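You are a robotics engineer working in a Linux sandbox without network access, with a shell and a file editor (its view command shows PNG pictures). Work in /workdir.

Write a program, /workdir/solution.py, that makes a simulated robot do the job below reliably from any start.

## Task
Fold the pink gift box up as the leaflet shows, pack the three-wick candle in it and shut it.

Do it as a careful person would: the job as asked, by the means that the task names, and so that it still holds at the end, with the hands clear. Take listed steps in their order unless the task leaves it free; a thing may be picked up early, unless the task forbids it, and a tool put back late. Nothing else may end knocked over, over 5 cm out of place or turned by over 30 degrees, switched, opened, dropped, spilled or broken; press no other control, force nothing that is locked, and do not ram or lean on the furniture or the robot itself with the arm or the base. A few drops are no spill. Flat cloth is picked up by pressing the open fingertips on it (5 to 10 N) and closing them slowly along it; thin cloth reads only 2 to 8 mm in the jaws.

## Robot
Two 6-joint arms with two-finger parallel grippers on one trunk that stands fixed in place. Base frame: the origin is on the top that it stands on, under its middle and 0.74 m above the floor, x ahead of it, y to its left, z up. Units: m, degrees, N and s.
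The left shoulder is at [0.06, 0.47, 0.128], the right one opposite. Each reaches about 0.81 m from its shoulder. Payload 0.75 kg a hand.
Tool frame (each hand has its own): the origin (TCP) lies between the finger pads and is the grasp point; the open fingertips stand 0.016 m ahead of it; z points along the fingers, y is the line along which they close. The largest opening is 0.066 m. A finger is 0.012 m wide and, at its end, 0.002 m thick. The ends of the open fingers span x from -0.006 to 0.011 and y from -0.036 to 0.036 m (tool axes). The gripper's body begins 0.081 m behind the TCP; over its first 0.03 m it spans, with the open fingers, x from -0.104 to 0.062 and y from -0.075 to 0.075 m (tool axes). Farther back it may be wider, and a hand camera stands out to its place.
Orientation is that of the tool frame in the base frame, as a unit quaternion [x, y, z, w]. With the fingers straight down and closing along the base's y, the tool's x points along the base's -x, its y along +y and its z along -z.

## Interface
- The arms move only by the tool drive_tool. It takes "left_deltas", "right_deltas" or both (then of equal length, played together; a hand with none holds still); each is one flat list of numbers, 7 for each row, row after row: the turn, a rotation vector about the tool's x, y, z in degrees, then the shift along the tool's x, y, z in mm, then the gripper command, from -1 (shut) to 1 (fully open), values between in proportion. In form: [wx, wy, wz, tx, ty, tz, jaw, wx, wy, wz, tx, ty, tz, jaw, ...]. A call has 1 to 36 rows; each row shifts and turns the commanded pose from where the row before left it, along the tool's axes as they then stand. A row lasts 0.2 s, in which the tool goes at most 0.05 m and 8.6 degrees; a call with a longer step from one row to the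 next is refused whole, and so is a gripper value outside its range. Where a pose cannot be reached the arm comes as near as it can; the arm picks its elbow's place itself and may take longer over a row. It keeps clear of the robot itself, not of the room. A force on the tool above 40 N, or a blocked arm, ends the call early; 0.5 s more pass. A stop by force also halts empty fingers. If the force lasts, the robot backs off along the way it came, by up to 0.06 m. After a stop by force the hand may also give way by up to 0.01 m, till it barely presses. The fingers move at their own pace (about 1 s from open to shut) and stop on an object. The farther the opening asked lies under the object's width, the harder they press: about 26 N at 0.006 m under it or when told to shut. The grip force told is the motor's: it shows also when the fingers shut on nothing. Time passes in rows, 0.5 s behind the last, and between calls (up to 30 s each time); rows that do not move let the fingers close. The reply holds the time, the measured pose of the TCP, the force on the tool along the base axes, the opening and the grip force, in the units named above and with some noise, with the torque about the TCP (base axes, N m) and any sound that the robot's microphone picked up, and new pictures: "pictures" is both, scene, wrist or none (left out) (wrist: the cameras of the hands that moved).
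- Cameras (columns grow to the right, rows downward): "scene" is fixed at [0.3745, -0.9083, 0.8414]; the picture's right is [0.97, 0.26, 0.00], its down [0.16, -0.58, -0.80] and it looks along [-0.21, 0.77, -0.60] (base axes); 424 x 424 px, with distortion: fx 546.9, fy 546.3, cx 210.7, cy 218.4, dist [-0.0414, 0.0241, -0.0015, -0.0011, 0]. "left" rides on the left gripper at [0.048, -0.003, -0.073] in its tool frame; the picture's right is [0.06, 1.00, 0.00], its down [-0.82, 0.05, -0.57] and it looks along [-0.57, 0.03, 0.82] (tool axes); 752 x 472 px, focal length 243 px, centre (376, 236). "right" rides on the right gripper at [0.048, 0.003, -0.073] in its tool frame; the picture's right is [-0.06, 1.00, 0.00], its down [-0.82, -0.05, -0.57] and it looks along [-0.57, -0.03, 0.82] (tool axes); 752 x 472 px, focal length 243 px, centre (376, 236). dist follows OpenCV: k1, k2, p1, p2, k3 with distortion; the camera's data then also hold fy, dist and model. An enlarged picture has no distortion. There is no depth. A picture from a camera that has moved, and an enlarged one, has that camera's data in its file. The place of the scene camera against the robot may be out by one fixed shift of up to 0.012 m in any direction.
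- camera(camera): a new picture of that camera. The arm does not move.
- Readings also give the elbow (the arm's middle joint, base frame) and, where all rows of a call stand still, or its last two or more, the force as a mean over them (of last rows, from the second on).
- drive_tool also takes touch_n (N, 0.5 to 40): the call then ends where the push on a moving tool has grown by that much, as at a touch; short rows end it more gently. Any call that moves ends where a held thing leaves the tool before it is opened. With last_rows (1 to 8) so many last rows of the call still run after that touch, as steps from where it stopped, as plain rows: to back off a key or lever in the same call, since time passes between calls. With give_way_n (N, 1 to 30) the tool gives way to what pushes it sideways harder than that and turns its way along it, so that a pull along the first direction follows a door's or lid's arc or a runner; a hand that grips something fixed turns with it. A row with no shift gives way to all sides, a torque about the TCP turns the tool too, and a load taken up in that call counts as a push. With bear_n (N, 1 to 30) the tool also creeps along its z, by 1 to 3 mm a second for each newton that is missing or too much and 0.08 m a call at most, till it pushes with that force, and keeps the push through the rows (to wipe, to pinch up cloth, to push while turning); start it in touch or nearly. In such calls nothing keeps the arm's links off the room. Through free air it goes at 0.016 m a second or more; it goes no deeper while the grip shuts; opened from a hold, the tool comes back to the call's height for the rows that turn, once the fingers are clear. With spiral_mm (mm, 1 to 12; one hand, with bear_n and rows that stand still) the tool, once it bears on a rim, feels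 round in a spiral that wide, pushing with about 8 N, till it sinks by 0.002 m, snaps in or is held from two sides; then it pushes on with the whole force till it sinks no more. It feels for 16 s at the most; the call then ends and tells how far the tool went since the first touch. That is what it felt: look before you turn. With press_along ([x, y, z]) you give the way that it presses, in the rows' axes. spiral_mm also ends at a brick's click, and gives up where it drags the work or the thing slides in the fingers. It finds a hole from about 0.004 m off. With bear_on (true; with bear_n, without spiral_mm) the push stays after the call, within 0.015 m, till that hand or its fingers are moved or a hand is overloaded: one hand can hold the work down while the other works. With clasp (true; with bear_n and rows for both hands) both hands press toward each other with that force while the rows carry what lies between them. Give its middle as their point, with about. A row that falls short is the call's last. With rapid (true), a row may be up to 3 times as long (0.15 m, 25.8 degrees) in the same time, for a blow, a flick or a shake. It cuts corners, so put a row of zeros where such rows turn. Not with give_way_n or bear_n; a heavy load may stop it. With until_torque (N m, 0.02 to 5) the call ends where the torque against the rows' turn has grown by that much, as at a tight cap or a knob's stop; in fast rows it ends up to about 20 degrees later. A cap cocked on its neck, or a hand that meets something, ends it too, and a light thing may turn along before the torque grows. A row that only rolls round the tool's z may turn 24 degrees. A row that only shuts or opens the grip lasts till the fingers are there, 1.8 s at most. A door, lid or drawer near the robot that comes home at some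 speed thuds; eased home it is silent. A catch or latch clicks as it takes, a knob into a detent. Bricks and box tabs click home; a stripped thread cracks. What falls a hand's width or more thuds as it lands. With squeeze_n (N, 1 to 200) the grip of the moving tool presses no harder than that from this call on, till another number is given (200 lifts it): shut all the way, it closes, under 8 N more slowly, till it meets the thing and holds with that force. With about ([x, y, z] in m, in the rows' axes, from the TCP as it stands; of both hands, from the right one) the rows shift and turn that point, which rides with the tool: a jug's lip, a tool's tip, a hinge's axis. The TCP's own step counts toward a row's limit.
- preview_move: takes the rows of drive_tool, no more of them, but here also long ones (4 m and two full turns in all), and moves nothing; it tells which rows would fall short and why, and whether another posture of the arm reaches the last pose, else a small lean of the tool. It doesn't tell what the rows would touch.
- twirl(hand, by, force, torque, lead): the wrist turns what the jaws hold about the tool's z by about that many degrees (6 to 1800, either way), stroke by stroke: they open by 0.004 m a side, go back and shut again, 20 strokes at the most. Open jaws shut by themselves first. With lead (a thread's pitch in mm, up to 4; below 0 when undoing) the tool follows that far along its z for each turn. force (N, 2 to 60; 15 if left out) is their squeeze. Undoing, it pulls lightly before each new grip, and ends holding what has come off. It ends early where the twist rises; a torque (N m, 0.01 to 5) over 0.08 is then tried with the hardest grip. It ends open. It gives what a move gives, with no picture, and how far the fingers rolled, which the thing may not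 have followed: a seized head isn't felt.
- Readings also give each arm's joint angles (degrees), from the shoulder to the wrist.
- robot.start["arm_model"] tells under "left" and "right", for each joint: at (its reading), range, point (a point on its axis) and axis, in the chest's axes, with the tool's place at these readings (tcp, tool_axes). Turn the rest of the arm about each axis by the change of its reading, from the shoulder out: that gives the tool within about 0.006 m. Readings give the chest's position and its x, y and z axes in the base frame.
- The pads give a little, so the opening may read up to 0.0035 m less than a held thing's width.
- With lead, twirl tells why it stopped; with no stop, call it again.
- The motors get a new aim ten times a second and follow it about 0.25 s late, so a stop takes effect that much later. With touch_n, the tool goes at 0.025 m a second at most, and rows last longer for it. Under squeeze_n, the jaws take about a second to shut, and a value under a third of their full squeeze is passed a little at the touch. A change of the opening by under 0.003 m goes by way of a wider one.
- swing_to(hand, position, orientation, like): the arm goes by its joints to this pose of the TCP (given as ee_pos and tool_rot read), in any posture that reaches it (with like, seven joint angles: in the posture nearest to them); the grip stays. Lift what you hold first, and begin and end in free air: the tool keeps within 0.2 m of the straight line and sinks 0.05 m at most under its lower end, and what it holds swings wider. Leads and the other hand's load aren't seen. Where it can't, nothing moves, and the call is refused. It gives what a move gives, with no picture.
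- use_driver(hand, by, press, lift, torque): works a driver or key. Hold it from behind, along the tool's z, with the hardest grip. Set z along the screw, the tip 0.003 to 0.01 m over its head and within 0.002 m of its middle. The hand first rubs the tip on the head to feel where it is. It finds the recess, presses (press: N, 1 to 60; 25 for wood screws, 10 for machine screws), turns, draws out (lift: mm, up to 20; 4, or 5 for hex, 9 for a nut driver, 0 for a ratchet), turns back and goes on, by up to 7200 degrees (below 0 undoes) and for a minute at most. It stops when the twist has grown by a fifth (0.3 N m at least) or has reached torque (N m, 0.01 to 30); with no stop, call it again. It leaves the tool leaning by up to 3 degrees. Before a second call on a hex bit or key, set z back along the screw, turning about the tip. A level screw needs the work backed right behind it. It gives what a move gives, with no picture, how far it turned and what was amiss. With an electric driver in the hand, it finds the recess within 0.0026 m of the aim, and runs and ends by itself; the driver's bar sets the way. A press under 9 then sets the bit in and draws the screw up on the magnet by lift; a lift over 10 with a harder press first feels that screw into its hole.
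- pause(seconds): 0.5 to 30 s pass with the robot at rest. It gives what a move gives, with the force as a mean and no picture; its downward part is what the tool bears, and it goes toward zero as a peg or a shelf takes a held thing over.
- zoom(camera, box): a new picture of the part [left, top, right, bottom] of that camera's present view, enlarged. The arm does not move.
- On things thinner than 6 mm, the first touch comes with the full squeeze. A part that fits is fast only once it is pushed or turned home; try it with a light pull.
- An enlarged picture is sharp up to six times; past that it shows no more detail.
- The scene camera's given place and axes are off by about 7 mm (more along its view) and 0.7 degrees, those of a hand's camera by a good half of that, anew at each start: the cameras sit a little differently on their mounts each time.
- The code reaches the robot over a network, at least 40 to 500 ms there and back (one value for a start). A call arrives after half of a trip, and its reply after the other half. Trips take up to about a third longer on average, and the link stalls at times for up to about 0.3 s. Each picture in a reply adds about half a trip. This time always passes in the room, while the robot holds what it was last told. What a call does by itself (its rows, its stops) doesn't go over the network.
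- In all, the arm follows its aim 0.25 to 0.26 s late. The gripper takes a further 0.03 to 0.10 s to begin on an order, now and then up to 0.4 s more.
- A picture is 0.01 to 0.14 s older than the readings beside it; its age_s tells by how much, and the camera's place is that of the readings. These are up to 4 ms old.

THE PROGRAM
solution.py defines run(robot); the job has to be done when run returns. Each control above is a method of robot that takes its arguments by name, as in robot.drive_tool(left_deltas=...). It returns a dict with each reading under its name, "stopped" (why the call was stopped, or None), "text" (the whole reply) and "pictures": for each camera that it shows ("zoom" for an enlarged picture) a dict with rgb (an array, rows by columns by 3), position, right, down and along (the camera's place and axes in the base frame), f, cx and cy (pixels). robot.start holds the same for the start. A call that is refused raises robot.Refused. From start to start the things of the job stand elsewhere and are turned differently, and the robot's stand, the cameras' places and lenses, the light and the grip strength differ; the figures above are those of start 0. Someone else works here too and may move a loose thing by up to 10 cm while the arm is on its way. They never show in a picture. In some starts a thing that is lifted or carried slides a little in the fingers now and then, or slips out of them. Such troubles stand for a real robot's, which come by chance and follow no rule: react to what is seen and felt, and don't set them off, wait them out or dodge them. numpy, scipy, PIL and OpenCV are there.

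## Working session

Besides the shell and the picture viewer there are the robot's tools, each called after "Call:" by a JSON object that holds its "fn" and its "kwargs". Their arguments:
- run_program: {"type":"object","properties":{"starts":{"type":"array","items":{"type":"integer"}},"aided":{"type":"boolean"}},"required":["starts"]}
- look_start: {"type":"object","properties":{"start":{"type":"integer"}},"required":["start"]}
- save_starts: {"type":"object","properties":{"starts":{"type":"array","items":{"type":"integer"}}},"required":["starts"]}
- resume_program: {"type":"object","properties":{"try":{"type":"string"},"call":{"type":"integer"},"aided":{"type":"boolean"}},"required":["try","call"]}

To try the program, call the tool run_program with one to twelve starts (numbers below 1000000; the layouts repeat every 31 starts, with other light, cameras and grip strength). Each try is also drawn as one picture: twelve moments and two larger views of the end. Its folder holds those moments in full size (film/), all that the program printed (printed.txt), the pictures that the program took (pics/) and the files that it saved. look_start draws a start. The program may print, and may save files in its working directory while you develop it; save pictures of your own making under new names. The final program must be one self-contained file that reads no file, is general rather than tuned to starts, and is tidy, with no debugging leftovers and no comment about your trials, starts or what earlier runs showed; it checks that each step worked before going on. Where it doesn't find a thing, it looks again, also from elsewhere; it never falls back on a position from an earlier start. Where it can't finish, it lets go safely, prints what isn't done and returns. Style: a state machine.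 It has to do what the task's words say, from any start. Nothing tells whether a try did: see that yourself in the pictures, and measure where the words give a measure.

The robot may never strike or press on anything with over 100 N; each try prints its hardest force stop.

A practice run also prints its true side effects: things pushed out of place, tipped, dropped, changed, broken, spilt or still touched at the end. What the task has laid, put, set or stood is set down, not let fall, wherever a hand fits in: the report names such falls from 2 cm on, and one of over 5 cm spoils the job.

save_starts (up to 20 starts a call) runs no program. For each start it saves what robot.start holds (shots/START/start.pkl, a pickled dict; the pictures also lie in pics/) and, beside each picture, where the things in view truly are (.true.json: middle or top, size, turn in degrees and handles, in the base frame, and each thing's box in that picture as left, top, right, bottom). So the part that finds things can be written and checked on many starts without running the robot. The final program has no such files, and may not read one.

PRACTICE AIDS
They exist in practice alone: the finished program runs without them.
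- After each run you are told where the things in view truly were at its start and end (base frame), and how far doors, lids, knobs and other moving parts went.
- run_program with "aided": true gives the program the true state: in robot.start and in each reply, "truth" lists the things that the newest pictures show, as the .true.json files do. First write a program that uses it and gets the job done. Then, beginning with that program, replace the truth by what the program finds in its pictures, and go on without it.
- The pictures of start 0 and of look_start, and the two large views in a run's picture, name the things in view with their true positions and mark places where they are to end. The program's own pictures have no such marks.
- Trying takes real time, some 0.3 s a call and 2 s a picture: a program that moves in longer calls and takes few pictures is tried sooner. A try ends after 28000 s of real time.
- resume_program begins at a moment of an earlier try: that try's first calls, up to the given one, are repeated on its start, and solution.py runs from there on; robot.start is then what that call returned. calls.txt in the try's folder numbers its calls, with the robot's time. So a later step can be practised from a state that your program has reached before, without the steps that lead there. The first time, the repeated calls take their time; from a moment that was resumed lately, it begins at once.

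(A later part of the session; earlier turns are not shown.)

View /workdir/pics/ends.png

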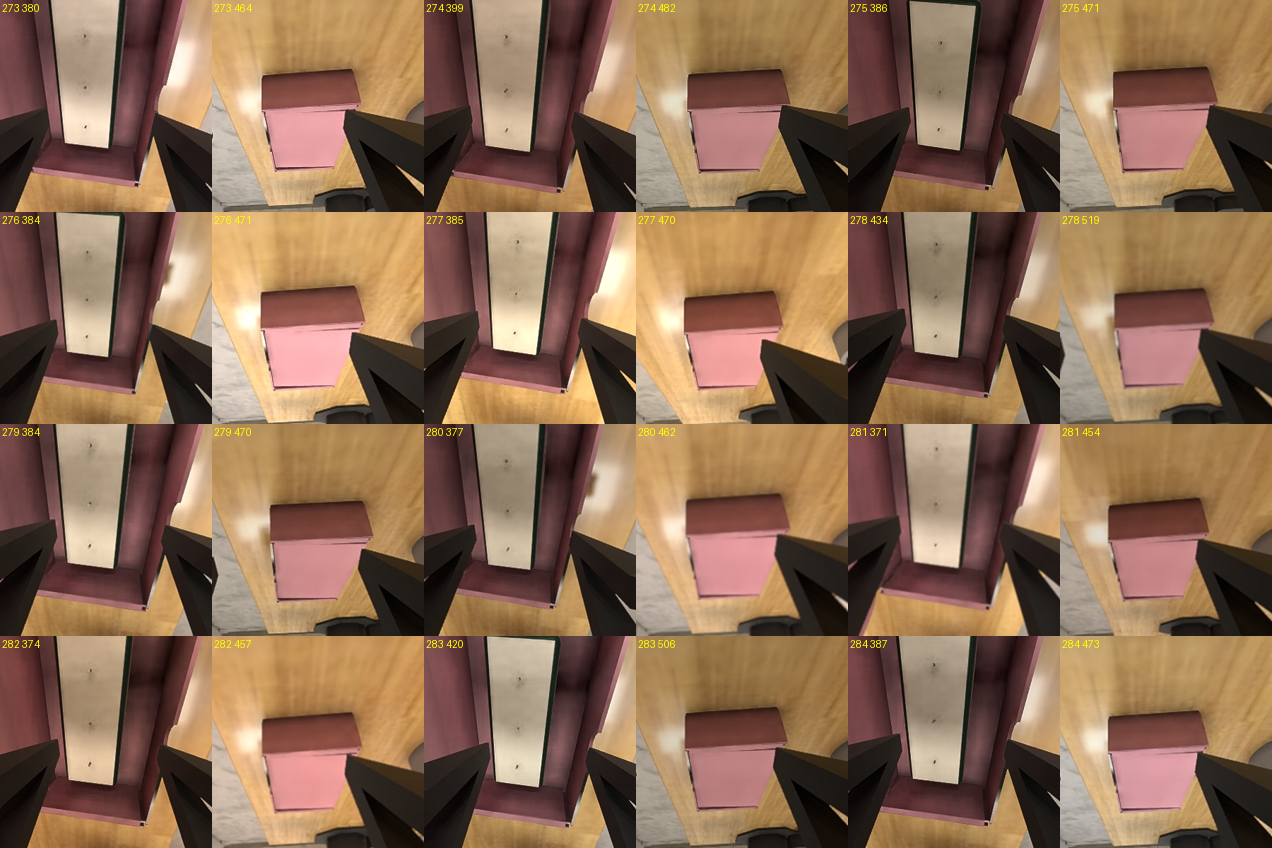

